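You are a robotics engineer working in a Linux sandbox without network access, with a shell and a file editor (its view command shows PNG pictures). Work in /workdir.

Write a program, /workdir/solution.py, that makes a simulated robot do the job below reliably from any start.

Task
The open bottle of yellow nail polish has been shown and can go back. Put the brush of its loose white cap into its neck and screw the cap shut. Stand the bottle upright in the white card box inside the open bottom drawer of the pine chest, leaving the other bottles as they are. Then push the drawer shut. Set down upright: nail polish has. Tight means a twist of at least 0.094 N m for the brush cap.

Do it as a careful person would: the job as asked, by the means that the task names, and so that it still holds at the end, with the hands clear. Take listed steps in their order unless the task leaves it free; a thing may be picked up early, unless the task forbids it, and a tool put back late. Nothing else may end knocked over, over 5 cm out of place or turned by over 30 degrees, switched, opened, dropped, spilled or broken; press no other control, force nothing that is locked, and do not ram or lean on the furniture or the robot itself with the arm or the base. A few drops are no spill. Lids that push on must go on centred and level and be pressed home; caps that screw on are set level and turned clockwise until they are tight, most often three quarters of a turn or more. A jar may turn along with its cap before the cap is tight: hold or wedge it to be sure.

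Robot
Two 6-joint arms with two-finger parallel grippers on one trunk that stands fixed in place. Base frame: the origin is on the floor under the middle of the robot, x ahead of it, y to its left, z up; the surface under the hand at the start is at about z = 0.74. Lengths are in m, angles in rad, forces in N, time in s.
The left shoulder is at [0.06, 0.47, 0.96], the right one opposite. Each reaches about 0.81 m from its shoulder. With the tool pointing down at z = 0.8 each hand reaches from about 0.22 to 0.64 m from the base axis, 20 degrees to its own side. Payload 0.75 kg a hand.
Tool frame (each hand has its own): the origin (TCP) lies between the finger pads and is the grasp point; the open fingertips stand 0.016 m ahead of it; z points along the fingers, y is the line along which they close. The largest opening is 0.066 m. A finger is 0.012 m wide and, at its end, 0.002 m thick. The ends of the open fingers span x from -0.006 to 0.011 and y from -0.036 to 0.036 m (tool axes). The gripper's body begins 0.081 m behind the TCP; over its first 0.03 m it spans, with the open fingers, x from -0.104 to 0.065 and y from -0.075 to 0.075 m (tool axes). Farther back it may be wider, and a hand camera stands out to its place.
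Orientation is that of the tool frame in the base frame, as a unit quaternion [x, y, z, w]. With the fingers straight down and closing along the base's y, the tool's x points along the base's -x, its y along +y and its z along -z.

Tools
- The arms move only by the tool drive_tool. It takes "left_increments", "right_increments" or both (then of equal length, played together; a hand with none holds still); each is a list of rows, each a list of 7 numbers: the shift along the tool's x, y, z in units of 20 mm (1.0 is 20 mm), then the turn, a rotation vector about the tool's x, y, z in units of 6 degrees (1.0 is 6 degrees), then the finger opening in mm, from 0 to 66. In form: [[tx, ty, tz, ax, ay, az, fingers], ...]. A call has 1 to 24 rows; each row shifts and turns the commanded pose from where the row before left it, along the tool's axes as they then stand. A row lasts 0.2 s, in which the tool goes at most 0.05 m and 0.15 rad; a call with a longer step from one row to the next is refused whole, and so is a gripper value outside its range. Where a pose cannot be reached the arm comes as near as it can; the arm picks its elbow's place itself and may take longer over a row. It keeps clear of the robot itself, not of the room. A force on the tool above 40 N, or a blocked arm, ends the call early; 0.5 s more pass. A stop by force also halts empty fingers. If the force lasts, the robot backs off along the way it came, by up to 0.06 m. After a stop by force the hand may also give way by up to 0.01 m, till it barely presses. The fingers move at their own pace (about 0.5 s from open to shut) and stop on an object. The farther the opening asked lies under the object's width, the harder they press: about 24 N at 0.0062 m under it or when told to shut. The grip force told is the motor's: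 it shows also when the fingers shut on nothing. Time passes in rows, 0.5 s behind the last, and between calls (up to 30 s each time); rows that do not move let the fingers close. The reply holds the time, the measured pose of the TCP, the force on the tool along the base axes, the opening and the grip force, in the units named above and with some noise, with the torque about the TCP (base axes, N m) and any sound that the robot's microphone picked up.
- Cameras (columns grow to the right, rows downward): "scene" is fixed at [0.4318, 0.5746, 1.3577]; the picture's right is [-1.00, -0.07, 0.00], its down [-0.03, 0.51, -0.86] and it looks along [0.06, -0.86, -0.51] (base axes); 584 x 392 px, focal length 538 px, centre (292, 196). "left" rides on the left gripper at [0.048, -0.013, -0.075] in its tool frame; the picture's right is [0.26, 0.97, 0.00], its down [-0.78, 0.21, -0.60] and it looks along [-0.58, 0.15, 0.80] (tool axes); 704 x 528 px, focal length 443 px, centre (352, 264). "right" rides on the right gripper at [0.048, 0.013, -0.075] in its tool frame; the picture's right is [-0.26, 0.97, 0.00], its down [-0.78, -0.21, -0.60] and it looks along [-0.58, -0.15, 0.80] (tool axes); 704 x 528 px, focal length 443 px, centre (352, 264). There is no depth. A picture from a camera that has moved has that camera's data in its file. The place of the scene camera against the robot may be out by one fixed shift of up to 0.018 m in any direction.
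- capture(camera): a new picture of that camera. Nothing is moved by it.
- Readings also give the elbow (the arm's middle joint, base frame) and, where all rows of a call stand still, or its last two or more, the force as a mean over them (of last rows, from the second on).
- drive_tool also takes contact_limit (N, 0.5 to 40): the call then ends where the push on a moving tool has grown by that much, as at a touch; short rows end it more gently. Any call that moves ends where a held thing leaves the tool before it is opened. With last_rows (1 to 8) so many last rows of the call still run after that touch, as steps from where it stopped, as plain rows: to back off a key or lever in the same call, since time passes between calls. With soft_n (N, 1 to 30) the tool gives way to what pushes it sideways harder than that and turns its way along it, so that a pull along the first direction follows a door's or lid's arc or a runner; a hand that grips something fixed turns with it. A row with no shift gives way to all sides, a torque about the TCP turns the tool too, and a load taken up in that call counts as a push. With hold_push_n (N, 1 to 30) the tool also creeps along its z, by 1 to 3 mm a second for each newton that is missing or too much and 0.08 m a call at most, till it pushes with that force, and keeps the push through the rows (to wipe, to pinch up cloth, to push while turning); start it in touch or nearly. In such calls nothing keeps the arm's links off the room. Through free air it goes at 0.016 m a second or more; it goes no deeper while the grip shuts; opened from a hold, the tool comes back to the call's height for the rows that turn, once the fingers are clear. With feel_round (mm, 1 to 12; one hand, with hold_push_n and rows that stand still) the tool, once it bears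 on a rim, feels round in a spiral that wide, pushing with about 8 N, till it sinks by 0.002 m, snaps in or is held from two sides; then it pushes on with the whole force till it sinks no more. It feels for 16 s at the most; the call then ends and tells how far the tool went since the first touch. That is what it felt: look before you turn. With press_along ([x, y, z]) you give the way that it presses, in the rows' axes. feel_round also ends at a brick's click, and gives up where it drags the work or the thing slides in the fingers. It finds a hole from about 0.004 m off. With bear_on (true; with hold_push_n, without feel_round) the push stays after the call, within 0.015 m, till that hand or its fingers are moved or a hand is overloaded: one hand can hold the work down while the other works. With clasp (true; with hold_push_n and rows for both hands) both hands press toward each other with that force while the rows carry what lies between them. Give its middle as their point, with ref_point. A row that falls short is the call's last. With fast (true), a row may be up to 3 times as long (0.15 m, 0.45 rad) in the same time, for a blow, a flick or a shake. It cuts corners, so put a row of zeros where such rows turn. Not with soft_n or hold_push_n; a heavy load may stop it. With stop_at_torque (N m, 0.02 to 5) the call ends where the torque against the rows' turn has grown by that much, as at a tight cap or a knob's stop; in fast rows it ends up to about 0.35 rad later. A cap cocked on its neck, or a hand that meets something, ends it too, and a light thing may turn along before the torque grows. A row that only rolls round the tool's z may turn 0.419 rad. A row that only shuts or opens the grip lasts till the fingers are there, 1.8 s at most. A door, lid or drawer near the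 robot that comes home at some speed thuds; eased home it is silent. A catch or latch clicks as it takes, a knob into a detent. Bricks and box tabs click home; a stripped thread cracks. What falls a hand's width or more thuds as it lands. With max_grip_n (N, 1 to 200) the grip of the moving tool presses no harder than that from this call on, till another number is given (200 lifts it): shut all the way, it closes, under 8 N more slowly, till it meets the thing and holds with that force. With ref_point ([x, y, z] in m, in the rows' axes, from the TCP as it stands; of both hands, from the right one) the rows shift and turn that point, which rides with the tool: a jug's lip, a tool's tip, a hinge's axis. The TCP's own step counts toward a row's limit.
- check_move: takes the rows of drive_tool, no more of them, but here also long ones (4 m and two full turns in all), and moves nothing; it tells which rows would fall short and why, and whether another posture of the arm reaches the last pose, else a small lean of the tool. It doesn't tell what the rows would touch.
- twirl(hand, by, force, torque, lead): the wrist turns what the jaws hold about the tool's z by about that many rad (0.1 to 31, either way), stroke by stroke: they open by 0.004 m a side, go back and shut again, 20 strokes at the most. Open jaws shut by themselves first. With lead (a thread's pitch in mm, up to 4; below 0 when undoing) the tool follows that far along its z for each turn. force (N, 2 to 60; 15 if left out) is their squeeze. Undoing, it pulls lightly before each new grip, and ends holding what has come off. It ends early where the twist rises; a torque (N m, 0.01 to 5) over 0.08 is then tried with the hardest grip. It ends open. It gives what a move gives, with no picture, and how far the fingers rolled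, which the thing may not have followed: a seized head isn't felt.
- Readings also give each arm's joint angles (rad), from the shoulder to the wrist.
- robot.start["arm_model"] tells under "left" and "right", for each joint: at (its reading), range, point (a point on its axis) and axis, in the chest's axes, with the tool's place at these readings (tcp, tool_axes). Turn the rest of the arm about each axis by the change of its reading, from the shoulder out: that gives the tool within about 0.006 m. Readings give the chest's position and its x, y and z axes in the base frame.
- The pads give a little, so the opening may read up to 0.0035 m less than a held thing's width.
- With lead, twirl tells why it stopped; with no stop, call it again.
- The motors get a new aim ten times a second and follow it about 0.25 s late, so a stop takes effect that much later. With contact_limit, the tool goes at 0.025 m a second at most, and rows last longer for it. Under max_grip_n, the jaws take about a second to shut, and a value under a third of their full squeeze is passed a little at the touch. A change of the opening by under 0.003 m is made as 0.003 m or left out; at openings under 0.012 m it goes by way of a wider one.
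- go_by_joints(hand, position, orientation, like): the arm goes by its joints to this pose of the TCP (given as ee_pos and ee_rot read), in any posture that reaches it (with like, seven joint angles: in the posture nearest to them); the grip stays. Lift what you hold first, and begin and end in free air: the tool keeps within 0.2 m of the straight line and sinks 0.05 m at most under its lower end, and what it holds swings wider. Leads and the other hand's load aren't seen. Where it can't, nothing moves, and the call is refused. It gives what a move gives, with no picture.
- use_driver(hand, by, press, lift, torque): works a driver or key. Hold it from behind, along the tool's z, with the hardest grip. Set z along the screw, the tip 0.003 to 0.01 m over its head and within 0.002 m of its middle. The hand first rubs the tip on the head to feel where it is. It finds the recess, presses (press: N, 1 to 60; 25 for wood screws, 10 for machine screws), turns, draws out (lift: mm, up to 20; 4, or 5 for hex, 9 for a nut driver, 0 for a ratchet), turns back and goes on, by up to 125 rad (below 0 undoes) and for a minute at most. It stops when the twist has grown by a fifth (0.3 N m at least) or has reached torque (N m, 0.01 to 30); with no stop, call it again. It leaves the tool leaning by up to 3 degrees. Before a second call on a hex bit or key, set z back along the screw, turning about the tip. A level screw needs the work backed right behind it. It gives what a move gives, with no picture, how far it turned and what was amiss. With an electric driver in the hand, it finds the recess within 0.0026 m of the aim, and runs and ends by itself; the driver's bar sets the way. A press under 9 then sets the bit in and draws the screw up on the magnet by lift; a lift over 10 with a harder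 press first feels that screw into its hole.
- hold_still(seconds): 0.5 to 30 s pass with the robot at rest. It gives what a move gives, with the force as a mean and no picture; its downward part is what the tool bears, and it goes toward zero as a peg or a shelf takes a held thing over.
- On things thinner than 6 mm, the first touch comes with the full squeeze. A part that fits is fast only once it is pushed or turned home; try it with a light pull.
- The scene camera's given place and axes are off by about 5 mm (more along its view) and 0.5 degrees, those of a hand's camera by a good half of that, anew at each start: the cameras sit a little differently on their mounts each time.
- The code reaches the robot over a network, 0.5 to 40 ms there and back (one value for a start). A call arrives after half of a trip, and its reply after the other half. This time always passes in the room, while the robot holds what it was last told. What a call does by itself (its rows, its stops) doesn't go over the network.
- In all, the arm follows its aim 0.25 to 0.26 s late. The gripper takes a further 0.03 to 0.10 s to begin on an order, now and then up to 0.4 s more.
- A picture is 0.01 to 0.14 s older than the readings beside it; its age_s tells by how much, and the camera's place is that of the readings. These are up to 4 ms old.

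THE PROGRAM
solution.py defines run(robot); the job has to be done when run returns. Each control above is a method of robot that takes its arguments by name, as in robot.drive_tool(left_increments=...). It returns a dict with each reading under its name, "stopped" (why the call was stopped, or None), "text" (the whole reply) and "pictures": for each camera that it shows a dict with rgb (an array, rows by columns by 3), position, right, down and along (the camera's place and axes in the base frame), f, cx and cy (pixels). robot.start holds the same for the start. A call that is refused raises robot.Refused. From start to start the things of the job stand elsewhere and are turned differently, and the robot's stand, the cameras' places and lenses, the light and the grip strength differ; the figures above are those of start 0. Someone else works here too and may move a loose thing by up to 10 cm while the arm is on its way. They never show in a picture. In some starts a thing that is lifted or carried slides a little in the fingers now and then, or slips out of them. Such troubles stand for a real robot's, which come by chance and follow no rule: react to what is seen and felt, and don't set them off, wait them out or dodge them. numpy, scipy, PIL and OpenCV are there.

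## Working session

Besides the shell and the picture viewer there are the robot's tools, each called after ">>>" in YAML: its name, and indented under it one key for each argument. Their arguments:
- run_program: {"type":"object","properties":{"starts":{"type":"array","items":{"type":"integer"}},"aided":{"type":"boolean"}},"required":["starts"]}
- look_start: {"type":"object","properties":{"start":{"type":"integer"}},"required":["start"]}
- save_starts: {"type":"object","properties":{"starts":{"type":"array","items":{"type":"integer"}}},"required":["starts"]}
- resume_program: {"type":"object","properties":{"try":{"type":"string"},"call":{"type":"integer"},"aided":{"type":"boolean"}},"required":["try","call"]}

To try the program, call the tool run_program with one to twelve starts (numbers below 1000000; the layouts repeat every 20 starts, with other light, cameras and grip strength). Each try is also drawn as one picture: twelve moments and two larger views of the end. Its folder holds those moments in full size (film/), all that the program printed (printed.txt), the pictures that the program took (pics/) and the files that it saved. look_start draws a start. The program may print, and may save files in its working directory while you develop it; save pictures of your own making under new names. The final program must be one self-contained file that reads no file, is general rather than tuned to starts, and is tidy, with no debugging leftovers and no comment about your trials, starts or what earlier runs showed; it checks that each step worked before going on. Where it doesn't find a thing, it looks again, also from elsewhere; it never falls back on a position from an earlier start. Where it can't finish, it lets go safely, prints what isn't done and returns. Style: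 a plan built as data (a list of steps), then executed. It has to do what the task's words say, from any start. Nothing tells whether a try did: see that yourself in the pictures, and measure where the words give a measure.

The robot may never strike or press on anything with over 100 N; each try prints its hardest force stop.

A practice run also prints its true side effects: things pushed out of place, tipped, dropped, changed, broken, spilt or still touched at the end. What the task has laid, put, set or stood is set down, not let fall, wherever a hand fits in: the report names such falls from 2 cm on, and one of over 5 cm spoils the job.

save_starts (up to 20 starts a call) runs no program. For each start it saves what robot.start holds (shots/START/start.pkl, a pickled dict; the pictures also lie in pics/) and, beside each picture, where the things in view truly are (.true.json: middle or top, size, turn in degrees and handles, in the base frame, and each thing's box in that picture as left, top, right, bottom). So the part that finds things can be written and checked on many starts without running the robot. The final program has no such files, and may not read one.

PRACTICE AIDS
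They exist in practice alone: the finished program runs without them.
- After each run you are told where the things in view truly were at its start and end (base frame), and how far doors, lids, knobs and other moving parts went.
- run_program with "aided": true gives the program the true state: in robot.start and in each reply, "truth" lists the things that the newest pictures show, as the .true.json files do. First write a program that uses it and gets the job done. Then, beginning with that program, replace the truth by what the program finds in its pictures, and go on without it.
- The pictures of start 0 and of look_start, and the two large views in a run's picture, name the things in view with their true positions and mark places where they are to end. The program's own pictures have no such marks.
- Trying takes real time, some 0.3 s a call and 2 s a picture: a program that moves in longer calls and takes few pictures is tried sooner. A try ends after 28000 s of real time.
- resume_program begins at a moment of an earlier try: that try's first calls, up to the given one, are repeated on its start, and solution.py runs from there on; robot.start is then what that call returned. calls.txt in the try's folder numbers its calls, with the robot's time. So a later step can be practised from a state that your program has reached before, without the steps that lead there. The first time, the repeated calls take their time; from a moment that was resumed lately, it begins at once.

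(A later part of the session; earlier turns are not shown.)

```bash
cd /workdir && cat p2_things.py
```

```text
def spot(view, outline, guesses, slack, tilt=0.05, twist=0.1):
    """Fit a thing that is within `slack` of one of the guesses, `tilt` off their upright and `twist` off their turn."""
    ray = guesses[0].at - view.camera.at
    depth = np.linalg.norm(ray)
    reach, stride = slack * view.focal / depth, depth ** 2 / (6 * view.focal)
    step, deeper = max(2, reach / 10), stride * np.arange(-int(slack / stride), slack / stride + 1e-6)
    pose = search(view, outline, [Pose(guess.at + unit(ray) * d, guess.axes) for guess in guesses for d in deeper], reach, step)
    return refine(view, outline, pose, [slack, slack, slack, tilt, tilt, twist], (max(6, 2 * step), 4, 3, 2, 2))


# ---------------------------------------------------------------- the things, and how they look

# The pose of the cap is at the middle of its top, that of the bottle at the middle of its foot, that of the box at the
# middle of its rim, and that of the drawer at the middle of its front's upper outer edge, with x into the chest.
CAP_LENGTH, NECK_HEIGHT, LOOSE_HEIGHT, SHUT_HEIGHT = 58.4, 50.0, 70.2, 67.4
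BOX_DEPTH, BOX_HALF, FRONT_TOP = 34.0, np.array([30.2, 98.6]), TABLE + 186
CAP = np.vstack([ring(8.42, 0), ring(8.5, -26.8)])
BRUSH = np.vstack([ring(2.4, -26.8), ring(2.4, -CAP_LENGTH)])
POLISH = np.vstack([ring(half, z, 3.94) for half, z in
                    ((7.39, 7.8), (7.99, 9.8), (10.05, 20.2), (10.33, 29.6), (9.82, 32.5), (9.17, 34.3))])
GLASS = np.vstack([ring(12.9, 0.3, 6.55), ring(12.18, 35.9, 6.55)])
FRONT = block([0, 17.3], [-170, 170], [-148, 0])


def finger_clouds(opening):
    """Corners of the two fingers in the tool's frame."""
    corners = np.array([[8.2, 0, 16], [-1.65, 0, 16], [8.2, 1.83, 16], [-1.65, 1.83, 16],
                        [20, 0, -44], [20, 27.7, -44], [-19.3, 4.8, -34], [-19.3, 23, -34]])
    return [(corners + [0, opening / 2, 0]) * [1, side, 1] for side in (-1, 1)]


def fingertips_outline(opening):
    edge = np.array([[12.11, 10.44, -4], [8.2, 1.83, 16], [8.2, 0, 16], [-1.65, 0, 16], [-8.72, 1.91, -4]])
    edges = [((edge + [0, opening / 2, 0]) * [1, side, 1])[::-side] for side in (-1, 1)]
    return lambda view, tool: joined(*[view.curve(place(tool, edge), 44, DARK_INSIDE) for edge in edges])


def cap_outline(view, pose):
    cloud = place(pose, CAP)
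    return joined(view.silhouette(cloud, 72), view.curve(cloud[np.r_[:48, 0]], 36))


def bottle_outline(view, pose):
    return joined(view.silhouette(place(pose, POLISH), 60, YELLOW_INSIDE), view.silhouette(place(pose, GLASS), 60))


def front_outline(view, pose):
    return view.silhouette(place(pose, FRONT), 120, PINE_INSIDE)


def box_outline(view, pose):
    corners = np.array([[-1, -1, 0], [-1, 1, 0], [1, 1, 0], [1, -1, 0], [-1, -1, 0]])
    return joined(view.curve(place(pose, corners * [*BOX_HALF, 0]), 70, LIGHT_INSIDE),
                  view.curve(place(pose, corners[::-1] * [*BOX_HALF - 2.1, 0]), 70, LIGHT_INSIDE))


def quarter_turns(pose):
    """The turns to try for the square bottle."""
    return [Pose(pose.at, pose.axes @ turn(UP * yaw)) for yaw in np.radians(np.arange(0, 90, 10))]


def white(rgb):
    return rgb.min(-1)


def yellow(rgb):
    red, green, blue = np.moveaxis(rgb, -1, 0)
    return (green - blue - 1.5 * abs(red - green)) / (green + 20)


def patches(view, colour, z, front, count=5):
    """The most marked small patches of a colour on the table before the robot."""
    grid = np.stack(np.meshgrid(np.arange(140, 560, 2.0), np.arange(-320, 260, 2.0), [z]), -1)[:, :, 0]
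    pixels, beside = view.pixels(grid), local(front, grid)
    level = ndimage.gaussian_filter(colour(view.sample(pixels)), 1.5)
    level -= ndimage.grey_opening(level, 19)
    level = ndimage.gaussian_filter(level, 2) * view.shows(pixels) * ((beside[..., 0] < 0) | (abs(beside[..., 1]) > 170))
    peaks = (level == ndimage.maximum_filter(level, 13)) & (level > 0)
    return grid[peaks][np.argsort(-level[peaks])[:count]]


def on_table(view, fit, height):
    """Of a thing seen from afar the direction is surer than the distance."""
    if fit.pose is None or abs(fit.pose.at[2] - TABLE - height) > 30:
        return Fit(None, 0.0)
    return Fit(upright(view.at_height(view.pixels(fit.pose.at), TABLE + height), heading(fit.pose.axes[:, 0])), fit.score)


def find_cap(view, front):
    return best(on_table(view, spot(view, cap_outline, [upright(at + UP * 12)], 10, 0.03), CAP_LENGTH)
                for at in patches(view, white, TABLE + CAP_LENGTH - 12, front))


def find_bottle(view, front):
    return best(on_table(view, spot(view, bottle_outline, quarter_turns(upright(at - UP * 24)), 10, 0.03), 0)
                for at in patches(view, yellow, TABLE + 24, front, 2))


def find_front(view):
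    poses = [upright([x, y, FRONT_TOP], yaw) for x, y, yaw in block(range(360, 600, 20), range(-400, -90, 25), (-0.08, 0, 0.08))]
    return spot_front(view, search(view, front_outline, poses, 12, 4))


def spot_front(view, guess):
    return refine(view, front_outline, guess, [20, 20, 10, 0.05, 0.05, 0.1], (20, 14, 10, 6, 4, 3, 2))


def find_box(view, front):
    poses = [Pose(place(front, [x, y, -90]), front.axes @ turn(UP * yaw))
             for x, y, yaw in block((60, 85), range(-60, 61, 20), np.arange(-0.18, 0.19, 0.03))]
    return refine(view, box_outline, search(view, box_outline, poses, 20), [10, 10, 6, 0.01, 0.01, 0.05], (4, 3, 3, 2, 2))


def free_place(view, box):
    """The middle of the longest bare stretch of the box's floor, in the box's frame, and the stretch's length."""
    along = np.arange(8 - BOX_HALF[1], BOX_HALF[1] - 8, 1.0)
    grid = np.stack(np.meshgrid(np.arange(-16, 17, 1.0), along, [-BOX_DEPTH]), -1)[:, :, 0]
    floor = np.log(view.sample(view.pixels(place(box, grid))) + 30)
    busy = np.abs(ndimage.gaussian_filter(floor, (1, 1, 0)) - ndimage.gaussian_filter(floor, (4, 4, 0)))[:, 3:-3].max((1, 2))
    room = ndimage.distance_transform_edt(np.r_[False, busy < 0.08, False])[1:-1]
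    return np.array([0, along[np.argmax(room)], -BOX_DEPTH]), 2 * room.max()
```

```bash
cd /workdir && cat p3_arm.py
```

```text
# ---------------------------------------------------------------- the arms

JOINTS = [0, 1, 3, 4, 5, 6]
ROLL = np.array([0, 0, 0, 0, 0, 1.0])
GRIP_FORCE, WIDE_OPEN = 24, 66.0


class Stopped(Trouble):
    """The robot ended a move early."""


class Chain:
    """Kinematics of one arm."""

    def __init__(self, start, hand):
        model, origin = start["arm_model"][hand], np.array(start["chest position"]) * 1000
        self.rest, self.axes = np.array(model["at"])[JOINTS], unit(np.array(model["axis"])[JOINTS])
        self.points = np.array(model["point"])[JOINTS] * 1000 + origin
        self.low, self.high = np.array(model["range"])[JOINTS].T
        self.tool = Pose(np.array(model["tcp"]) * 1000 + origin, Rotation.from_matrix(np.transpose(model["tool_axes"])).as_matrix())

    def forward(self, q):
        """The tool's pose and its Jacobian."""
        link, axes, points = upright([0, 0, 0]), [], []
        for axis, point, step in zip(self.axes, self.points, turn(self.axes * (q - self.rest)[:, None])):
            axes.append(link.axes @ axis)
            points.append(place(link, point))
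            link = Pose(place(link, point - step @ point), link.axes @ step)
        tool = compose(link, self.tool)
        return tool, np.vstack([np.cross(axes, tool.at - points).T, np.transpose(axes)])

    def inverse(self, goal, q):
        """The joint angles near `q` for a pose, and by how much they miss it."""
        weight = np.array([1, 1, 1, 200, 200, 200.0])
        for _ in range(40):
            tool, jac = self.forward(q)
            miss, jac = difference(goal, tool) * weight, jac * weight[:, None]
            if abs(miss).max() < 0.01:
                break
            step = np.linalg.solve(jac.T @ jac + np.eye(6), jac.T @ miss)
            q = np.clip(q + step * min(1, 0.3 / abs(step).max()), self.low, self.high)
        return q, np.linalg.norm(miss)


class Arm:
    """One arm. A joint moves only once its command leads it enough to beat its friction; the leads are learnt and fed forward.

    `skew` turns the tool's axes as they are read into those that the pictures show.
    """

    LEAD = np.array([[-3.5, 3.5], [-32, 6], [-10, 10], [-6, 6], [-7, 4], [-5, 5]]) * 1e-3
    PLAY = np.array([2.2, 12, 6.5, 4.5, 4, 6]) * 1e-3
    RISK = np.array([0.15, 0.5, 0.25, 0.2, 0.15, 0.2]) ** 2
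    STIFFNESS = np.array([150, 150, 150, 20, 20, 10]) * 1e3

    def __init__(self, robot, hand):
        self.robot, self.hand, self.chain = robot, hand, Chain(robot.start, hand)
        self.skew, self.lead, self.aim, self.opening = np.eye(3), self.LEAD.copy(), None, WIDE_OPEN
        self.read(robot.start)
        camera = View(robot.start["pictures"][hand]).camera
        self.lens = Pose(local(self.tool, camera.at), self.chain.tool.axes.T @ camera.axes)

    def read(self, reply):
        at, axes, angles, width, force, torque = (np.array(reply[f"{self.hand}_{name}"]) for name in
                                                  ("ee_pos", "ee_rot", "joint angles", "grip_width", "ft_force", "torque"))
        self.reading = Pose(at * 1000, Rotation.from_quat(axes).as_matrix())
        self.q = self.chain.inverse(self.reading, angles[JOINTS])[0]
        self.width, self.force, self.torque = float(width) * 1000, force, torque
        if reply.get("stopped"):
            self.aim = None
            raise Stopped(f"the {self.hand} hand was stopped: {reply['stopped']}")

    @property
    def tool(self):
        return Pose(self.reading.at, self.skew @ self.reading.axes)

    @property
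    def yaw(self):
        return wrap(heading(self.tool.axes[:, 1]) - np.pi / 2)

    def bearing(self, at):
        return heading(at - self.chain.points[0])

    def distance(self, at):
        return np.hypot(*(at - self.chain.points[0])[:2])

    def resting(self, q):
        """The command that holds the joints at `q`."""
        return q + self.lead.mean(1)

    def pushing(self, q, force):
        """The command that holds the joints at `q` while the tool pushes with this force."""
        return self.resting(q) + self.chain.forward(q)[1][:3].T @ force / self.STIFFNESS

    def swing(self, q):
        """Go to these joint angles in one move, which also makes the commanded pose known."""
        aim = self.chain.forward(self.resting(q))[0]
        reply = self.robot.go_by_joints(hand=self.hand, position=(aim.at / 1000).tolist(), like=np.insert(q, 2, 0.0).tolist(),
                                        orientation=Rotation.from_matrix(aim.axes).as_quat().tolist())
        self.aim = aim
        self.read(reply)

    def drive(self, rows, **options):
        for i in range(0, len(rows), 24):
            increments = [[*np.ravel(row).tolist(), self.opening] for row in rows[i:i + 24]]
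            self.read(self.robot.drive_tool(**{f"{self.hand}_increments": increments}, **options))

    def send(self, commands):
        """Command these joint angles one after another."""
        if self.aim is None:
            self.swing(self.q)
        rows = []
        for q in commands:
            start, self.aim = self.aim, self.chain.forward(q)[0]
            shift, spin = local(start, self.aim.at), rotvec(start.axes.T @ self.aim.axes)
            count = int(max(np.linalg.norm(shift) / 45, np.linalg.norm(spin) / 0.145)) + 1
            rows += [np.array([shift @ turn(spin * i / count) / 20, np.degrees(spin) / 6]) / count for i in range(count)]
        self.drive(rows)

    def fingers(self, opening):
        self.opening = float(opening)
        self.drive(np.zeros((3, 6)), max_grip_n=GRIP_FORCE)

    def solve(self, goal, like=None):
        """Joint angles for a pose. Where it is too far off, the fingers lean outward as little as will do."""
        bearing, axes = self.bearing(goal.at), self.skew.T @ goal.axes
        fresh = np.array([bearing, 0.5, 1.2, 0, 1.4, wrap(bearing - heading(axes[:, 1]) + np.pi / 2)])
        for tilt in np.arange(0, 0.6, 0.025):
            leaning = Pose(goal.at, turn(tilt * np.array([np.sin(bearing), -np.cos(bearing), 0])) @ axes)
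            for seed in (self.q, fresh) if like is None else (np.array(like, float),):
                q, miss = self.chain.inverse(leaning, seed)
                if miss < 0.3 and q[2] > 0.5:
                    return q
        raise Trouble(f"the {self.hand} hand does not reach {np.round(goal.at)}")

    def glide(self, goal, pace=25):
        """Go along a straight line, `pace` mm a row."""
        start, q0, q1 = self.reading.at, self.q, self.solve(goal)
        count = int(max(np.linalg.norm(goal.at - start) / pace, abs(q1 - q0).max() / 0.13)) + 1
        path = [q0]
        for part in np.arange(1, count + 1) / count:
            q = q0 + (q1 - q0) * part
            path.append(self.chain.inverse(Pose(start + (goal.at - start) * part, self.chain.forward(q)[0].axes), q)[0])
        steps = np.diff(path, axis=0)
        commands = [q + self.lead_for(step * count) for q, step in zip(path, [steps[0], *steps])]
        self.send(commands + commands[-1:] * 2 + [self.resting(q1)])
        self.learn(np.where(abs(steps[-1]) > 0.002, steps[-1], 0), 0.5 * np.clip(q1 - self.q, -self.PLAY, self.PLAY))

    def shift(self, by, pace=25):
        self.glide(Pose(self.tool.at + by, self.tool.axes), pace)

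    def roll(self, q, angle, force=(0, 0, 0)):
        """Turn the wrist alone, from the joint angles `q` on; clockwise is positive."""
        path = q + np.linspace(0, angle, int(abs(angle) / 0.14) + 2)[:, None] * ROLL
        self.send([self.pushing(step, np.array(force, float)) for step in [*path, path[-1]]])
        return path[-1]

    def lead_for(self, step):
        return np.where(abs(step) > 0.001, self.lead[range(6), (step > 0).astype(int)], self.lead.mean(1))

    def learn(self, step, change):
        self.lead[range(6), (step > 0).astype(int)] += (step != 0) * change
        self.lead = np.clip(self.lead, self.LEAD - 2 * self.PLAY[:, None], self.LEAD + 2 * self.PLAY[:, None])

    def settle(self, goal, across=0.5, along=1.5, degrees=0.7):
        """Nudge as few joints as will do, until the tool is within these bounds of the pose."""
        goal = self.chain.forward(self.solve(goal))[0]
        weight = 1 / np.r_[across, across, along, np.radians([degrees, degrees, 3 * degrees])]
        for _ in range(12):
            miss = difference(goal, self.reading) * weight
            if max(np.hypot(*miss[:2]), abs(miss[2]), np.hypot(*miss[3:5]), abs(miss[5])) < 1:
                return
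            q, jac, choices = self.q, self.chain.forward(self.q)[1] * weight[:, None], []
            for used in block(*[(0, 1)] * 6)[1:]:
                step = used * np.linalg.lstsq(jac * used, miss, rcond=1e-4)[0]
                choices.append((((jac @ step - miss) ** 2).sum() / 4 + self.RISK @ used, step))
            step = min(choices, key=lambda choice: choice[0])[1]
            self.send([q + step + self.lead_for(np.sign(step))] * 3 + [self.resting(q + step)])
            short = q + step - self.q
            harder = np.sign(step) * (0.2 * self.PLAY + np.minimum(abs(step), 0.4 * self.PLAY))
            self.learn(step, np.where(short * step > 0.7 * step ** 2, harder, 0.6 * np.clip(short, -self.PLAY, self.PLAY)))

    def move(self, goal, pace=10, **bounds):
        if np.linalg.norm(goal.at - self.tool.at) > 6 or abs(self.solve(goal) - self.q).max() > 0.05:
            self.glide(goal, pace)
        self.settle(goal, **bounds)

    def look(self):
        self.read(self.robot.hold_still(seconds=0.5))
        view = View(self.robot.capture(camera=self.hand)["pictures"][self.hand])
        view.tool = Pose(self.tool.at, self.skew @ view.camera.axes @ self.lens.axes.T)
        view.camera = compose(view.tool, self.lens)
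        return view

    def beyond_fingers(self, view):
        for cloud in finger_clouds(self.width):
            view.screen(place(view.tool, cloud))
        return view

    def correct(self, rotation, pose):
        """Add to the skew; gives a pose that has just been seen as it is then."""
        self.skew = rotation @ self.skew
        return Pose(self.tool.at + rotation @ (pose.at - self.tool.at), rotation @ pose.axes)

    def level(self, pose):
        """Learn the skew from a thing that stands upright."""
        return self.correct(righting(pose), pose)
```

```bash
cd /workdir && cat p4_skills.py
```

```text
# ---------------------------------------------------------------- seeing and handling

CAP_GRIP, BODY_GRIP = 10.0, 33.0            # the grasp point, below the cap's top and above the bottle's foot
CAP_OPENING, BODY_OPENING = 44, 52
HOVER = TABLE + 125                         # from here up the gripper's body passes over the drawer
PARK = {"left": Pose(np.array([280.0, 310, 990]), down(0.6)), "right": Pose(np.array([300.0, -170, 1050]), down(1.57, -0.2))}


class Job:
    """The arms, and what is known of the things."""

    def __init__(self, robot):
        self.arms = self.left, self.right = Arm(robot, "left"), Arm(robot, "right")
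        self.worker = self.right
        self.front = self.box = self.berth = self.cap = self.bottle = None
        self.held = None                    # the cap's pose in the hand that holds it


def check(condition, trouble):
    if not condition:
        raise Trouble(trouble)


def sure(fit, name, score=0.55):
    check(fit.score > score, f"the {name} is not seen where it should be")
    return fit.pose


def raised(pose, by):
    return Pose(pose.at + UP * by, pose.axes)


def see_cap(job, view, slack, tilts=(0,)):
    guesses = [Pose(job.cap.at, turn(view.tool.axes[:, 1] * tilt) @ job.cap.axes) for tilt in tilts]
    job.cap = sure(spot(view, cap_outline, guesses, slack, 0.08, 1e-4), "cap")
    view.screen(place(job.cap, CAP))


def see_held_cap(job, view):
    job.cap = compose(view.tool, job.held)
    see_cap(job, view, 7, (0, -0.12, 0.12))
    job.held = relative(view.tool, job.cap)
    view.screen(place(job.cap, BRUSH))


def see_bottle(job, arm, view, slack, any_turn=False, tilt=0.003):
    guesses = quarter_turns(job.bottle) if any_turn else [job.bottle]
    job.bottle = sure(spot(arm.beyond_fingers(view), bottle_outline, guesses, slack, tilt), "bottle", 0.5)


def see_capped_bottle(job, arm, view):
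    """Find the bottle under the cap that has just been seen; gives the height of the two together."""
    job.bottle = Pose(place(job.cap, [0, 0, -LOOSE_HEIGHT + 1]), job.cap.axes)
    see_bottle(job, arm, view, 4, any_turn=True, tilt=0.02)
    return local(job.bottle, job.cap.at)[2]


def hand_cloud(opening):
    """Points on the outside of the gripper, in the tool's frame."""
    sections = [block(xs, np.array([-1, 1]) * (opening / 2 + y), [z]) for xs, y, z in
                (((-2, 8), 2, 16), ((-9, 12), 10, -4), ((-16, 16), 19, -24), ((-25, 25), 28, -60))]
    parts = [block(xs, ys, (z, z - 25, z - 50)) for xs, ys, z in
             (((-26, 0, 26), range(-75, 76, 15), -81), ((-38, 38), (-30, 0, 30), -81), ((50, 68), (-21, 0, 21), -75),
              (range(-125, -40, 15), (-25, 0, 25), -95))]
    return np.vstack(sections + parts)


def room(job, points, others=()):
    """How far these points are from the drawer, its knob and other things that stand on the table."""
    solids = [(compose(job.front, upright([150, 0, -100])), (150, 170, 100)), (compose(job.front, upright([-20, 0, -56])), 21)]
    solids += [(upright([*thing.at[:2], TABLE]), (14, 14, CAP_LENGTH)) for thing in others]
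    return min(np.linalg.norm((abs(local(pose, points)) - half).clip(0), axis=-1).min() for pose, half in solids)


def free_yaw(job, arm, at, opening, others=(), square_to=None):
    """The hand's turn that leaves it most room at a place, if need be with the fingers square to a thing."""
    def merit(roll):
        yaw = arm.bearing(at) - roll
        askew = 0 if square_to is None else abs(wrap(yaw - heading(square_to.axes[:, 0]), np.pi / 2))
        return min(room(job, place(Pose(at, down(yaw)), hand_cloud(opening)), others), 30) - abs(roll) - 30 * askew
    roll = max(np.arange(-2.8, 2.81, 0.04), key=merit)
    return arm.bearing(at) - roll


def rise(arm, z=HOVER):
    if arm.tool.at[2] < z - 5:
        arm.shift(UP * (z - arm.tool.at[2]), pace=10)


def hover(arm, at, yaw):
    rise(arm)
    arm.glide(Pose(np.array([*at[:2], HOVER]), down(yaw)))


def park(arm):
    rise(arm)
    arm.glide(PARK[arm.hand], pace=40)


def carry_cap(job, arm, top):
    """The tool's pose that has the held cap upright, with its top at this place."""
    cap = compose(arm.tool, job.held)
    axes = righting(cap) @ arm.tool.axes
    return Pose(top - axes @ job.held.at, axes)


def grip_cap(job, arm, yaw, standing=False):
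    """Close in on the cap from above, or from around it, and grip it. A cap that stands free shows the true upright."""
    heights = [30, -CAP_GRIP] if arm.tool.at[2] > job.cap.at[2] + 20 else [-CAP_GRIP]
    for height in heights + [-CAP_GRIP] * 3:
        goal = Pose(job.cap.at + UP * height, down(yaw))
        arm.move(goal, **({} if height < 0 else {"across": 2, "along": 4, "degrees": 1.5}))
        see_cap(job, arm.look(), 6)
        if standing:
            check(lean(job.cap) < 6, "the cap leans")
            job.cap = arm.level(job.cap)
        miss = local(arm.tool, job.cap.at) + [0, 0, CAP_GRIP]
        if np.hypot(*miss[:2]) < 0.9 and abs(miss[2]) < 2.2:
            break
    job.held = relative(arm.tool, job.cap)
    arm.fingers(0)
    check(15 < arm.width < 19, f"the fingers have closed to {arm.width:.1f} mm, not on the cap")


def move_bottle(job, arm, to, capped):
    """Lift the bottle a little by its body and stand it at another place."""
    yaw = free_yaw(job, arm, job.bottle.at + UP * BODY_GRIP, BODY_OPENING, [] if capped else [job.cap], job.bottle)
    arm.fingers(BODY_OPENING)
    hover(arm, job.bottle.at, yaw)
    for slack, height in ((25, 85), (6, BODY_GRIP)):
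        view = arm.look()
        if capped:
            see_cap(job, view, slack)
        see_bottle(job, arm, view, slack)
        arm.move(Pose(job.bottle.at + UP * height, down(yaw)), across=1.5, degrees=1.5)
    arm.fingers(0)
    check(22 < arm.width < 33, f"the fingers have closed to {arm.width:.1f} mm, not on the bottle")
    start, way = arm.tool, np.array([*(to - job.bottle.at)[:2], 0])
    arm.move(raised(start, 18), pace=5, across=3, along=3, degrees=2)
    arm.glide(Pose(start.at + way + UP * 18, start.axes), pace=10)
    arm.move(Pose(start.at + way + UP * 2, start.axes), pace=4, across=3, degrees=1.5)
    arm.shift(-UP * 3, pace=2)
    arm.fingers(BODY_OPENING)
    arm.glide(raised(arm.tool, 50), pace=10)
    job.bottle = Pose(job.bottle.at + way, job.bottle.axes)
    view = arm.look()
    if capped:
        job.cap = Pose(job.cap.at + way, job.cap.axes)
        see_cap(job, view, 8)
    see_bottle(job, arm, view, 8, any_turn=True)


def open_place(job, arms, others=()):
    """The nearest place for the bottle that these arms reach with ease and where a hand can turn all round."""
    places = [at for at in block(range(240, 350, 10), range(-130, 50, 10), [job.bottle.at[2]])
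              if is_open(job, at, 15) and all(arm.distance(at) < 570 for arm in arms)
              and all(np.hypot(*(thing.at - at)[:2]) > 70 for thing in others)]
    check(places, "there is no open place on the table")
    return min(places, key=lambda at: np.linalg.norm(at - job.bottle.at))


def is_open(job, at, spare=0):
    return room(job, at + UP * 170) > 148 + spare and 300 + spare < job.right.distance(at) < 560 - spare and at[0] > 200
```

```bash
cd /workdir && cat p5_steps.py dev.py mk.sh off.py
```

```text
# ---------------------------------------------------------------- the steps

def get_ready(job):
    """Park the hands, and find from their own fingertips where their cameras sit."""
    for arm in job.arms:
        arm.fingers(WIDE_OPEN)
        for aside in (0, -50, 50):
            arm.glide(Pose(PARK[arm.hand].at + [aside, 0, 0], PARK[arm.hand].axes), pace=40)
            view = arm.look()
            fit = refine(view, fingertips_outline(arm.width), view.tool, [9, 9, 9, 1e-5, 1e-5, 1e-5], (30, 20, 10, 5, 3, 2))
            if fit.score > 0.6:
                break
        arm.lens = Pose(local(sure(fit, "fingertip"), view.camera.at), arm.lens.axes)


def look_from(arm, at, yaw, pitch=0.0):
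    arm.glide(Pose(np.array(at, float), down(yaw, pitch)), pace=40)
    return arm.beyond_fingers(arm.look())


def find_drawer(job):
    """Two looks at the drawer's front tell its place, and the skew of the right hand."""
    arm = job.right
    for viewpoint in ((390, -330, 1100), 1.57, -0.2), ((330, -260, 1100), 0.0, -0.1), ((340, -400, 1120), 1.2, 0.0):
        fit = find_front(look_from(arm, *viewpoint))
        if fit.score > 0.8:
            break
    job.front, looks = arm.level(sure(fit, "drawer", 0.8)), []
    for along in (-130, 20):
        view = look_from(arm, place(job.front, [-70, along, 140]), 1.57)
        job.front = arm.level(sure(spot_front(view, job.front), "drawer", 0.7))
        looks.append((arm.tool.at, job.front.at - arm.tool.at))
    (first, seen_first), (second, seen_second) = looks
    job.front = arm.correct(turn(UP * wrap(heading(second - first) - heading(seen_first - seen_second))), job.front)


def find_berth(job):
    """Find the card box, and a free place in it."""
    for x, y in (55, -70), (65, -40), (45, -100):
        view = look_from(job.right, place(job.front, [x, y, 115]), 1.57, -0.05)
        view.screen(place(job.front, FRONT))
        fit = find_box(view, job.front)
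        job.berth, length = free_place(view, fit.pose)
        if fit.score > 0.6 and length > 60:
            break
    job.box = sure(fit, "card box", 0.6)
    check(length > 45, "there is no free place in the card box")


def find_things(job):
    """Find the bottle and its cap on the table, and choose the hand for the cap."""
    viewpoints = [(job.right, (300, -170, 1050), 1.57, -0.2), (job.right, (270, -120, 1020), 0.6, -0.1),
                  (job.right, (330, -90, 1000), 2.6, -0.1), (job.right, (300, -300, 1060), 1.57, -0.3),
                  (job.left, (300, 220, 1030), -1.57, -0.2)]
    cap = bottle = Fit(None, 0.0)
    for arm, *viewpoint in viewpoints:
        view = look_from(arm, *viewpoint)
        cap, bottle = best([cap, find_cap(view, job.front)]), best([bottle, find_bottle(view, job.front)])
        if cap.score > 0.8 and bottle.score > 0.65:
            break
    job.cap, job.bottle = sure(cap, "cap", 0.7), sure(bottle, "bottle")
    job.worker = min(job.arms, key=lambda arm: (arm.distance(job.cap.at) > 595, arm.distance(job.bottle.at) > 580, arm is job.left))
    if job.worker is job.left:
        job.right.glide(Pose(np.array([300.0, -300, 1050]), down(0.6)), pace=40)


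def pick_up_cap(job):
    arm = job.worker
    yaw = free_yaw(job, arm, job.cap.at - UP * CAP_GRIP, CAP_OPENING, [job.bottle])
    arm.fingers(CAP_OPENING)
    hover(arm, job.cap.at, yaw)
    see_cap(job, arm.look(), 25)
    job.cap = arm.level(job.cap)
    grip_cap(job, arm, yaw, standing=True)
    rise(arm)
    see_held_cap(job, arm.look())


def insert_brush(job):
    """Lower the cap stage by stage, each time lined up afresh with the neck, and let it settle on the thread."""
    arm = job.worker
    hover(arm, job.bottle.at, free_yaw(job, arm, job.bottle.at + UP * (LOOSE_HEIGHT - CAP_GRIP), CAP_OPENING))
    view = arm.look()
    see_held_cap(job, view)
    job.bottle = upright(job.bottle.at, heading(job.bottle.axes[:, 0]))
    see_bottle(job, arm, view, 25, any_turn=True)
    for height, allowed in (126, 3.0), (112, 1.0), (102, 0.8), (88, 1.2), (81, 1.0):
        for _ in range(4):
            depth = job.held.at[2]
            arm.move(carry_cap(job, arm, job.bottle.at + UP * height), pace=4, across=allowed / 2, along=2)
            view = arm.look()
            see_held_cap(job, view)
            see_bottle(job, arm, view, 4)
            check(job.held.at[2] > depth - 2.5, "the brush has caught on the neck")
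            neck = local(job.cap, place(job.bottle, [0, 0, NECK_HEIGHT]))
            if np.hypot(*neck[:2]) < allowed:
                break
        check(np.hypot(*neck[:2]) < 2 * allowed, "the brush does not line up with the neck")
    arm.glide(carry_cap(job, arm, job.bottle.at + UP * (LOOSE_HEIGHT + 2)), pace=2)
    arm.fingers(CAP_OPENING)
    job.held, job.cap = None, upright(job.bottle.at + UP * (LOOSE_HEIGHT + 2))
    view = arm.look()
    see_cap(job, view, 8)
    height = see_capped_bottle(job, arm, view)
    check(height < LOOSE_HEIGHT + 2, f"the cap sits {height - LOOSE_HEIGHT:.1f} mm too high")


def make_room(job):
    """Move the bottle to where the right hand can turn all round it."""
    arm = job.worker
    if not is_open(job, job.bottle.at):
        move_bottle(job, arm, open_place(job, {arm, job.right}), capped=True)
    if arm is job.left:
        park(arm)


def screw_down(job):
    """Turn the cap under a light press, stroke by stroke, until the bottle turns along."""
    arm, press = job.right, -UP * 8
    yaw = arm.bearing(job.cap.at) + 2.8
    if np.hypot(*(arm.tool.at - job.cap.at)[:2]) > 8:
        arm.fingers(CAP_OPENING)
        hover(arm, job.cap.at, yaw)
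        see_cap(job, arm.look(), 25)
    for _ in range(4):
        grip_cap(job, arm, yaw)
        q = arm.q
        for _ in range(2):
            before = job.bottle
            arm.send([arm.pushing(q, press * part) for part in (0.5, 1, 1)])
            q = arm.roll(q, 2.8, press)
            view = arm.look()
            see_held_cap(job, view)
            height = see_capped_bottle(job, arm, view)
            along = abs(wrap(heading(job.bottle.axes[:, 0]) - heading(before.axes[:, 0]), np.pi / 2))
            seated = along > 0.15 and height < (LOOSE_HEIGHT + SHUT_HEIGHT) / 2
            if seated:
                break
        arm.send([arm.pushing(arm.q, press * part) for part in (0.5, 0, 0)])
        if seated:
            return
        arm.fingers(CAP_OPENING)
    raise Trouble("the cap does not screw down")


def hold_out(job):
    """Lift the bottle by its cap and offer it, square, to the left hand."""
    arm = job.right
    arm.glide(raised(arm.tool, 15), pace=4)
    view = arm.look()
    see_held_cap(job, view)
    check(see_capped_bottle(job, arm, view) < LOOSE_HEIGHT, "the bottle has not come up with the cap")
    rise(arm)
    at, square = np.array([300.0, 0, 950]), arm.yaw - heading(job.bottle.axes[:, 0])
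    goal = Pose(at, down(2.4 + wrap(square - 2.4, np.pi / 2)))
    arm.glide(goal)
    arm.settle(goal, across=3, along=4, degrees=1)
    view = arm.look()
    see_held_cap(job, view)
    see_capped_bottle(job, arm, view)


def hold_body(job):
    """The left hand takes the bottle's body from the side."""
    arm, axes = job.left, down(np.pi / 2, -np.pi / 2)
    beside = lambda y, z=0: Pose(job.bottle.at + [0, 6 + y, 17 + z], axes)
    arm.skew = np.eye(3)
    arm.swing(arm.solve(beside(140, 60), like=(0.8, 0.5, 2.1, -0.8, -1.2, -2.8)))
    for slack, distance, above in (25, 90, 25), (8, 40, 5):
        arm.move(beside(distance, above), across=3, along=3, degrees=1.5)
        see_bottle(job, arm, arm.look(), slack, tilt=0.05)
        job.bottle = arm.level(job.bottle)
    arm.move(beside(0), across=0.8, degrees=1)
    arm.fingers(0)
    check(23 < arm.width < 27, f"the left fingers have closed to {arm.width:.1f} mm, not on the bottle")


def tighten(job):
    """Turn on until the twist has stayed high over several steps: then the fingers slip on the cap."""
    arm, twists = job.right, []
    q = arm.q
    while q[5] < 2.9:
        q = arm.roll(q, 0.1)
        twists.append(arm.torque[2])
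        if len(twists) >= 5 and min(twists[-3:]) > 0.17:
            return
    raise Trouble("the cap does not get tight")


def take_back(job):
    """Grip the cap afresh, turned as the box needs it, and let the left hand go."""
    arm = job.right
    arm.fingers(CAP_OPENING)
    see_cap(job, arm.look(), 8)
    grip_cap(job, arm, np.pi)
    job.left.fingers(WIDE_OPEN)
    job.left.shift(np.array([0, 60, 0.0]), pace=15)
    job.left.shift(np.array([0, 80, 60.0]))
    job.left.skew = np.eye(3)
    job.left.swing(job.left.solve(PARK["left"], like=(0.6, -0.3, 2.1, 0, 1.3, 1.2)))
    view = arm.look()
    see_held_cap(job, view)
    check(see_capped_bottle(job, arm, view) < SHUT_HEIGHT + 1.5, "the cap is not shut")


def stand_in_box(job):
    arm = job.right
    over = lambda height: carry_cap(job, arm, place(job.box, job.berth) + UP * (SHUT_HEIGHT + height))
    goals = [over(height) for height in (160,)]
    rise(arm, goals[0].at[2])
    axes = arm.tool.axes
    for height, slack in (160, 8), (90, 5), (45, 4), (10, 0):
        top = place(job.box, job.berth) + UP * (SHUT_HEIGHT + height)
        arm.move(Pose(top - axes @ job.held.at, axes), pace=20 if height > 100 else 6, across=2, along=2.5, degrees=1.2)
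        view = arm.look()
        see_held_cap(job, view)
        view.screen(place(job.cap, GLASS - UP * SHUT_HEIGHT))
        if slack:
            fit = spot(arm.beyond_fingers(view), box_outline, [job.box], slack, 0.005, 0.02)
            job.box = fit.pose if fit.score > 0.5 else job.box
    arm.glide(over(-2), pace=2)
    arm.fingers(30)
    job.held, job.cap = None, upright(place(job.box, job.berth) + UP * SHUT_HEIGHT)
    arm.glide(raised(arm.tool, 60), pace=5)
    see_cap(job, arm.look(), 8)
    check(lean(job.cap) < 5 and all(abs(local(job.box, job.cap.at) - [0, 0, SHUT_HEIGHT - BOX_DEPTH]) < [18, 85, 5]),
          "the bottle does not stand in the box")
    rise(arm, FRONT_TOP + 70)


def shut_drawer(job):
    arm = job.right
    arm.glide(Pose(place(job.front, [-110, -60, 90]), down(0)), pace=40)
    arm.fingers(0)
    axes, way = down(heading(job.front.axes[:, 0]), 1.4), job.front.axes[:, 0]
    start = place(job.front, [-45, -65, -45])
    arm.swing(arm.solve(Pose(start - way * 30 + UP * 120, axes), like=(0.6, 0.6, 2.5, 0.8, -1.4, 0)))
    arm.move(Pose(start, axes), across=3, along=3, degrees=2)
    arm.look()
    q = arm.q
    for pushed in range(8, 340, 8):
        before = arm.tool.at
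        path = [q := arm.chain.inverse(Pose(start + way * (pushed - back), arm.skew.T @ axes), q)[0] for back in (6, 4, 2, 0)]
        arm.send([step + arm.lead_for(np.sign(path[-1] - path[0])) for step in path])
        print(' ', pushed, arm.tool.at - start, arm.force)
        if (arm.tool.at - before) @ way < 2 and -arm.force @ way > 28:
            break
    arm.shift(-way * 120, pace=10)
    arm.fingers(WIDE_OPEN)
    arm.look()
    arm.shift(UP * 100 - way * 60)
    arm.look()


Step = namedtuple("Step", "name act")
PLAN = [
    Step("get the hands ready", get_ready),
    Step("find the drawer", find_drawer),
    Step("find a place in the card box", find_berth),
    Step("find the bottle and its cap", find_things),
    Step("pick up the cap", pick_up_cap),
    Step("put the brush into the neck", insert_brush),
    Step("make room around the bottle", make_room),
    Step("screw the cap down", screw_down),
    Step("lift the bottle", hold_out),
    Step("hold the bottle with the left hand", hold_body),
    Step("tighten the cap", tighten),
    Step("take the bottle back", take_back),
    Step("stand the bottle in the card box", stand_in_box),
    Step("push the drawer shut", shut_drawer),
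]


def execute(job, first=0):
    for step in PLAN[first:]:
        step.act(job)


def run(robot):
    execute(Job(robot))


# ======== dev harness
import pickle,sys,io,traceback
np.set_printoptions(precision=1,suppress=True,linewidth=220)
LOG=[];NCALL=[0];SPY=[None];CUR=[''];CLOCK=[0]
import builtins
_OUT=[]
def print(*a,**k):
    if not _OUT: _OUT.append(open('dev.txt','w'))
    builtins.print(*a,file=_OUT[0],flush=True)
    if str(a[0])[:1].isalpha(): builtins.print(*a)
def truth(T,name):
    o=[o for o in T or [] if o['name']==name and 'centre' in o and o['size'][2]<0.06 and (o['centre'][0]<460e-3 and abs(o['centre'][1])<0.3 and o['centre'][2]<.8 or o['centre'][2]>.86 or o['centre'][0]<.42 and abs(o['centre'][1])<0.3)]
    return o[0] if o else None
def tr(T): return ' '.join('%s%s y%s t%s'%(n,(np.array(o['centre'])*1000).astype(int),o['yaw'],o['tilt']) for n,o in(('B',truth(T,'nail polish bottle')),('C',truth(T,'brush cap'))) if o)
_look=Arm.look
def look(s):
    v=_look(s);r=s.robot.last;v.truth=r.get('truth');pic=dict(r['pictures'][s.hand]);pic['rgb']=cv2.imencode('.png',pic['rgb'])[1].tobytes();v.fits=[]
    LOG.append(dict(tag=f'{CUR[0]}.{len(LOG)}',hand=s.hand,pic=pic,pos=v.camera.at,axes=v.camera.axes,tool=v.tool.axes,tcp=v.tool.at,E=s.skew,truth=v.truth,width=s.width,q=s.q,cam=s.lens.at,fits=v.fits))
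    print(f' look {len(LOG)-1} call {NCALL[0]} {s.hand[0]}',s.tool.at,'yaw %.0f w %.1f skew'%(np.degrees(s.yaw),s.width),np.degrees(rotvec(s.skew)),'F',s.force,'Tz %.2f'%s.torque[2],'|',tr(v.truth))
    return v
Arm.look=look
_refine=refine
def refine(view,outline,guess,*a,**k):
    f=_refine(view,outline,guess,*a,**k)
    if hasattr(view,'fits'):
        n=outline.__name__.split('_')[0];view.fits.append((n,tuple(f.pose),f.score,view.pixels(outline(view,f.pose)[0]),tuple(guess)))
        if f.score>.3 or 'find' not in CUR[0]: print(f'   {n} {f.score:.2f}',f.pose.at,'rel',local(view.tool,f.pose.at),'lean %.1f yaw %.0f'%(lean(f.pose),np.degrees(heading(f.pose.axes[:,0]))))
    return f
_settle=Arm.settle
def settle(s,goal,*a,**k):
    n=NCALL[0];e=goal.at-s.tool.at;_settle(s,goal,*a,**k);print('  settle',NCALL[0]-n,e,'->',goal.at-s.tool.at,(s.lead.ravel()*1000).round().astype(int))
Arm.settle=settle
_roll=Arm.roll
def roll(s,*a,**k):
    q=_roll(s,*a,**k);print('  roll lag %.0f Tz %.2f w %.1f'%(1000*(q[5]-s.q[5]),s.torque[2],s.width),s.force,tr(s.robot.last.get('truth')));return q
Arm.roll=roll
class Spy:
    def __init__(s,r): s.r=r;s.start=r.start;s.Refused=r.Refused;s.last=r.start
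    def __getattr__(s,n):
        def f(**k):
            NCALL[0]+=1;s.last=getattr(s.r,n)(**k);CLOCK[0]=s.last.get('clock',CLOCK[0])
            if s.last.get('stopped'): print('STOP',s.last['stopped'][:250])
            for l in s.last['text'].split('\n'):
                if 'sound' in l or 'heard' in l: print('SOUND',l)
            return s.last
        return f
class Pk(pickle.Pickler):
    def persistent_id(s,o):
        if isinstance(o,Spy): return 'robot'
        if isinstance(o,type) and o in(Job,Arm,Chain,Pose,Fit): return o.__name__
class Un(pickle.Unpickler):
    def persistent_load(s,n): return SPY[0] if n=='robot' else globals()[n]
def wrapped(i,step):
    def act(job):
        CUR[0]=step.act.__name__;print(f'== {i} {step.name}: call {NCALL[0]} t {CLOCK[0]}')
        with open(f'job{NCALL[0]}.pkl','wb') as f: Pk(f).dump((i,job))
        return step.act(job)
    return step._replace(act=act)
PLAN=[wrapped(i,s) for i,s in enumerate(PLAN)]
_run=run
def run(robot):
    SPY[0]=Spy(robot)
    try:
        if RESUME:
            NCALL[0]=int(RESUME[1]);i,job=Un(open(f'/workdir/runs/{RESUME[0]}/job{RESUME[1]}.pkl','rb')).load()
            for a in job.arms: a.aim=None
            execute(job,i)
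        else: _run(SPY[0])
    except Exception: print('CRASH in',CUR[0],''.join(traceback.format_exc().splitlines(True)[-7:]))
    finally: pickle.dump(LOG,open('log.pkl','wb'));print('END call',NCALL[0],'t',CLOCK[0])
#!/bin/bash
# mk.sh [final | RUN CALL]
cd /workdir; cat p0_head.py p1_vision.py p2_things.py p3_arm.py p4_skills.py p5_steps.py > solution.py
if [ "$1" != final ]; then cat dev.py >> solution.py; if [ -n "$2" ]; then echo "RESUME=('$1',$2)" >> solution.py; else echo "RESUME=None" >> solution.py; fi; fi
python -c "import ast;ast.parse(open('solution.py').read())"
# offline helpers
import pickle,json,sys
for f in('p0_head.py','p1_vision.py','p2_things.py'): exec(open('/workdir/'+f).read())
np.set_printoptions(precision=2,suppress=True,linewidth=200)
def load(run,tags=(),screen=True):
    out=[]
    for e in pickle.load(open(f'/workdir/runs/{run}/log.pkl','rb')):
        if not tags or any(e['tag'].startswith(t) for t in tags):
            if isinstance(e['pic']['rgb'],bytes): e['pic']['rgb']=cv2.imdecode(np.frombuffer(e['pic']['rgb'],np.uint8),1)
            v=View(e['pic']);v.camera=Pose(e['pos'],e['axes']);v.tag=e['tag'];v.truth=e['truth'];v.tool=Pose(e['tcp'],e['tool']);v.width=e['width'];v.e=e;v.raw=e['pic']['rgb'];v.run=run
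            if screen:
                for c in finger_clouds(v.width): v.screen(place(v.tool,c))
            out.append(v)
    return out
def truth(T,name):
    o=[o for o in T or [] if o['name']==name and 'centre' in o and o['centre'][0]<450e-3 and abs(o['centre'][1])<0.3]
    return o[0] if o else None
def draw(view,ptsets,box=None,zoom=4,text=''):
    if box is None: allp=np.vstack(ptsets);box=np.r_[allp.min(0)-12,allp.max(0)+12].astype(int)
    x0,y0,x1,y1=box; x0=int(np.clip(x0,0,690));y0=int(np.clip(y0,0,510));x1=max(x1,x0+10);y1=max(y1,y0+10)
    im=cv2.resize(view.raw[y0:y1,x0:x1],None,fx=zoom,fy=zoom,interpolation=cv2.INTER_CUBIC if zoom>=1 else cv2.INTER_AREA).copy()
    for P,col in zip(ptsets,[(255,0,0),(0,255,0),(0,80,255),(255,0,255)]*9):
        for p in np.clip(P,-3000,3000): cv2.circle(im,(int(((p[0]-x0+.5)*zoom-.5)*8),int(((p[1]-y0+.5)*zoom-.5)*8)),6,col,-1,cv2.LINE_AA,3)
    cv2.putText(im,text,(2,12),0,0.45,(0,0,0),3);cv2.putText(im,text,(2,12),0,0.45,(255,255,0),1)
    return im
def sheet(ims,fn='/workdir/v/a.png',W=1600):
    rows=[];cur=[];w=0
    for im in ims:
        if w+im.shape[1]>W and cur: rows.append(cur);cur=[];w=0
        cur.append(im);w+=im.shape[1]
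    rows.append(cur)
    out=np.zeros((sum(max(i.shape[0] for i in r) for r in rows),max(W,max(i.shape[1] for i in ims)),3),np.uint8);y=0
    for r in rows:
        x=0
        for i in r: out[y:y+i.shape[0],x:x+i.shape[1]]=i;x+=i.shape[1]
        y+=max(i.shape[0] for i in r)
    cv2.imwrite(fn,out[...,::-1])
```

```bash
cd /workdir; cat runs/020_start2/dev.txt | cut -c1-230
```

```text
== 0 get the hands ready: call 0 t 0
 look 0 call 5 l [278.8 310.8 989.5] yaw 34 w 66.1 skew [0. 0. 0.] F [-4.6  4.5 -4. ] Tz -0.04 | B[275  90 765] y34.0 t0
   <lambda> 0.80 [277.2 312.3 988.7] rel [0.5 2.2 0.8] lean 179.8 yaw -146
 look 1 call 10 r [ 300.8 -169.7 1046.5] yaw 90 w 66.1 skew [0. 0. 0.] F [4.5 6.4 3.3] Tz -0.02 | B[275  90 765] y34.0 t0
   <lambda> 0.84 [ 300.8 -168.7 1045.5] rel [-1.2 -0.   0.7] lean 167.9 yaw -90
== 1 find the drawer: call 10 t 12.3
 look 2 call 13 r [ 390.8 -330.5 1099.8] yaw 90 w 66.1 skew [0. 0. 0.] F [-0.5 -1.2 -2.1] Tz -0.01 | B[275  90 765] y34.0 t0
   front 0.98 [ 438.6 -197.9  925.9] rel [-164.9  -48.6  143.3] lean 3.1 yaw -0
 look 3 call 16 r [ 359.5 -323.7 1064.3] yaw 90 w 66.1 skew [0.9 2.9 0. ] F [6.  3.  3.5] Tz -0.04 | B[275  90 765] y34.0 t0
   front 0.96 [ 429.2 -195.8  925.4] rel [-129.   -69.5  138. ] lean 0.1 yaw -0
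 look 4 call 19 r [ 357.7 -174.3 1061.7] yaw 90 w 66.1 skew [0.9 2.9 0. ] F [4.8 5.2 4.3] Tz 0.00 | B[275  90 765] y34.0 t0
   front 0.95 [ 427.5 -188.1  924.3] rel [ 12.7 -70.8 137. ] lean 0.8 yaw -0
== 2 find a place in the card box: call 19 t 22.2
 look 5 call 22 r [ 483.  -260.1 1037. ] yaw 90 w 66.1 skew [0.1 3.  0.8] F [4.4 1.9 2.7] Tz 0.08 | B[275  90 765] y34.0 t0
   box 0.86 [ 486.  -148.3  831.7] rel [-122.7   -3.7  199. ] lean 0.3 yaw -2
== 3 find the bottle and its cap: call 22 t 25.4
 look 6 call 25 r [ 301.9 -171.1 1045.5] yaw 90 w 66.1 skew [0.1 3.  0.8] F [4.5 4.3 0.2] Tz 0.00 | B[275  90 765] y34.0 t0
   cap 0.42 [550.4 210.9 796. ] rel [-425. -251.  162.] lean 0.8 yaw -0
   cap 0.99 [276.9  54.6 807.8] rel [-270.9   22.9  184.9] lean 0.8 yaw -0
   cap 0.45 [389.4  51.7 794.6] rel [-270.4  -89.7  197.8] lean 2.2 yaw -0
   cap 0.56 [474.4  67.2 792.9] rel [-285.6 -174.6  195.8] lean 0.7 yaw -0
   bottle 0.73 [271.8 106.7 737.5] rel [-336.6   27.5  242.6] lean 1.7 yaw 37
== 4 pick up the cap: call 26 t 33.6
 look 7 call 30 l [276.   62.4 860.3] yaw 96 w 45.2 skew [0. 0. 0.] F [-4.1  6.8 -1.5] Tz -0.01 | B[275  90 765] y34.0 t0 C[280  50 769] y-90.0 t0
   cap 0.97 [283.6  49.  801. ] rel [14.7 -6.3 59.2] lean 2.5 yaw -0
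  settle 1 [-1.1 -1.9  2.2] -> [ 0.7 -0.5  1.9] [ -5   3 -29  -1 -13   7  -5   6  -3   4  -5   4]
 look 8 call 34 l [281.1  47.7 829.1] yaw 96 w 45.2 skew [-1.4  2.   0. ] F [ 2.5 -6.   0.9] Tz 0.03 | B[310 183 765] y27.0 t0 C[280  50 769] y-90.0 t0
   cap 0.98 [281.   46.6 800.1] rel [ 1.1  0.2 29. ] lean 0.0 yaw -0
  settle 6 [-0.2 -1.4  1.7] -> [0.2 0.3 0.4] [ -3   4 -29  -3 -11   9  -5   6  -7   2  -5   4]
 look 9 call 43 l [281.1  46.4 789.7] yaw 96 w 45.2 skew [-1.4  2.1  0. ] F [-4.7  6.8  0.8] Tz -0.01 | B[310 183 765] y27.0 t0 C[280  50 769] y-90.0 t0
   cap 0.94 [280.9  46.8 798.9] rel [-0.5  0.2 -9.2] lean 0.1 yaw -0
 look 10 call 47 l [281.7  48.8 855.6] yaw 96 w 16.7 skew [-1.4  2.  -0. ] F [  5.  -12.4  -1.3] Tz 0.03 | B[310 183 765] y27.0 t0 C[280  53 835] y-90.0 t2
   cap 0.85 [282.4  48.7 865.1] rel [ 0.  -0.6 -9.5] lean 2.3 yaw 0
== 5 put the brush into the neck: call 47 t 62.0
 look 11 call 52 l [271.5 106.2 862.6] yaw -60 w 16.7 skew [-1.4  2.  -0. ] F [-1.8  4.3 -4. ] Tz 0.00 | B[310 183 765] y27.0 t0 C[271 106 842] y114.0 t1
   cap 0.86 [271.4 105.5 871.5] rel [-0.6 -0.4 -8.9] lean 0.9 yaw -156
   bottle 0.12 [286.9  84.5 729.6] rel [-27.1   2.6 132.9] lean 0.0 yaw 116
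CRASH in insert_brush                  ~~~~^^^^^^^^^^^^^^^^^^^^^^^^^^^^^^^^^^^^^^^^^^^^^^^^^^^^^^^^^^^^^^^^^^^^^^^^^^^^^^^^^^^^^
  File "solution.py", line 574, in sure
    check(fit.score > score, f"the {name} is not seen where it should be")
    ~~~~~^^^^^^^^^^^^^^^^^^^^^^^^^^^^^^^^^^^^^^^^^^^^^^^^^^^^^^^^^^^^^^^^^
  File "solution.py", line 570, in check
    raise Trouble(trouble)
<run_path>.Trouble: the bottle is not seen where it should be

END call 52 t 71.0
```

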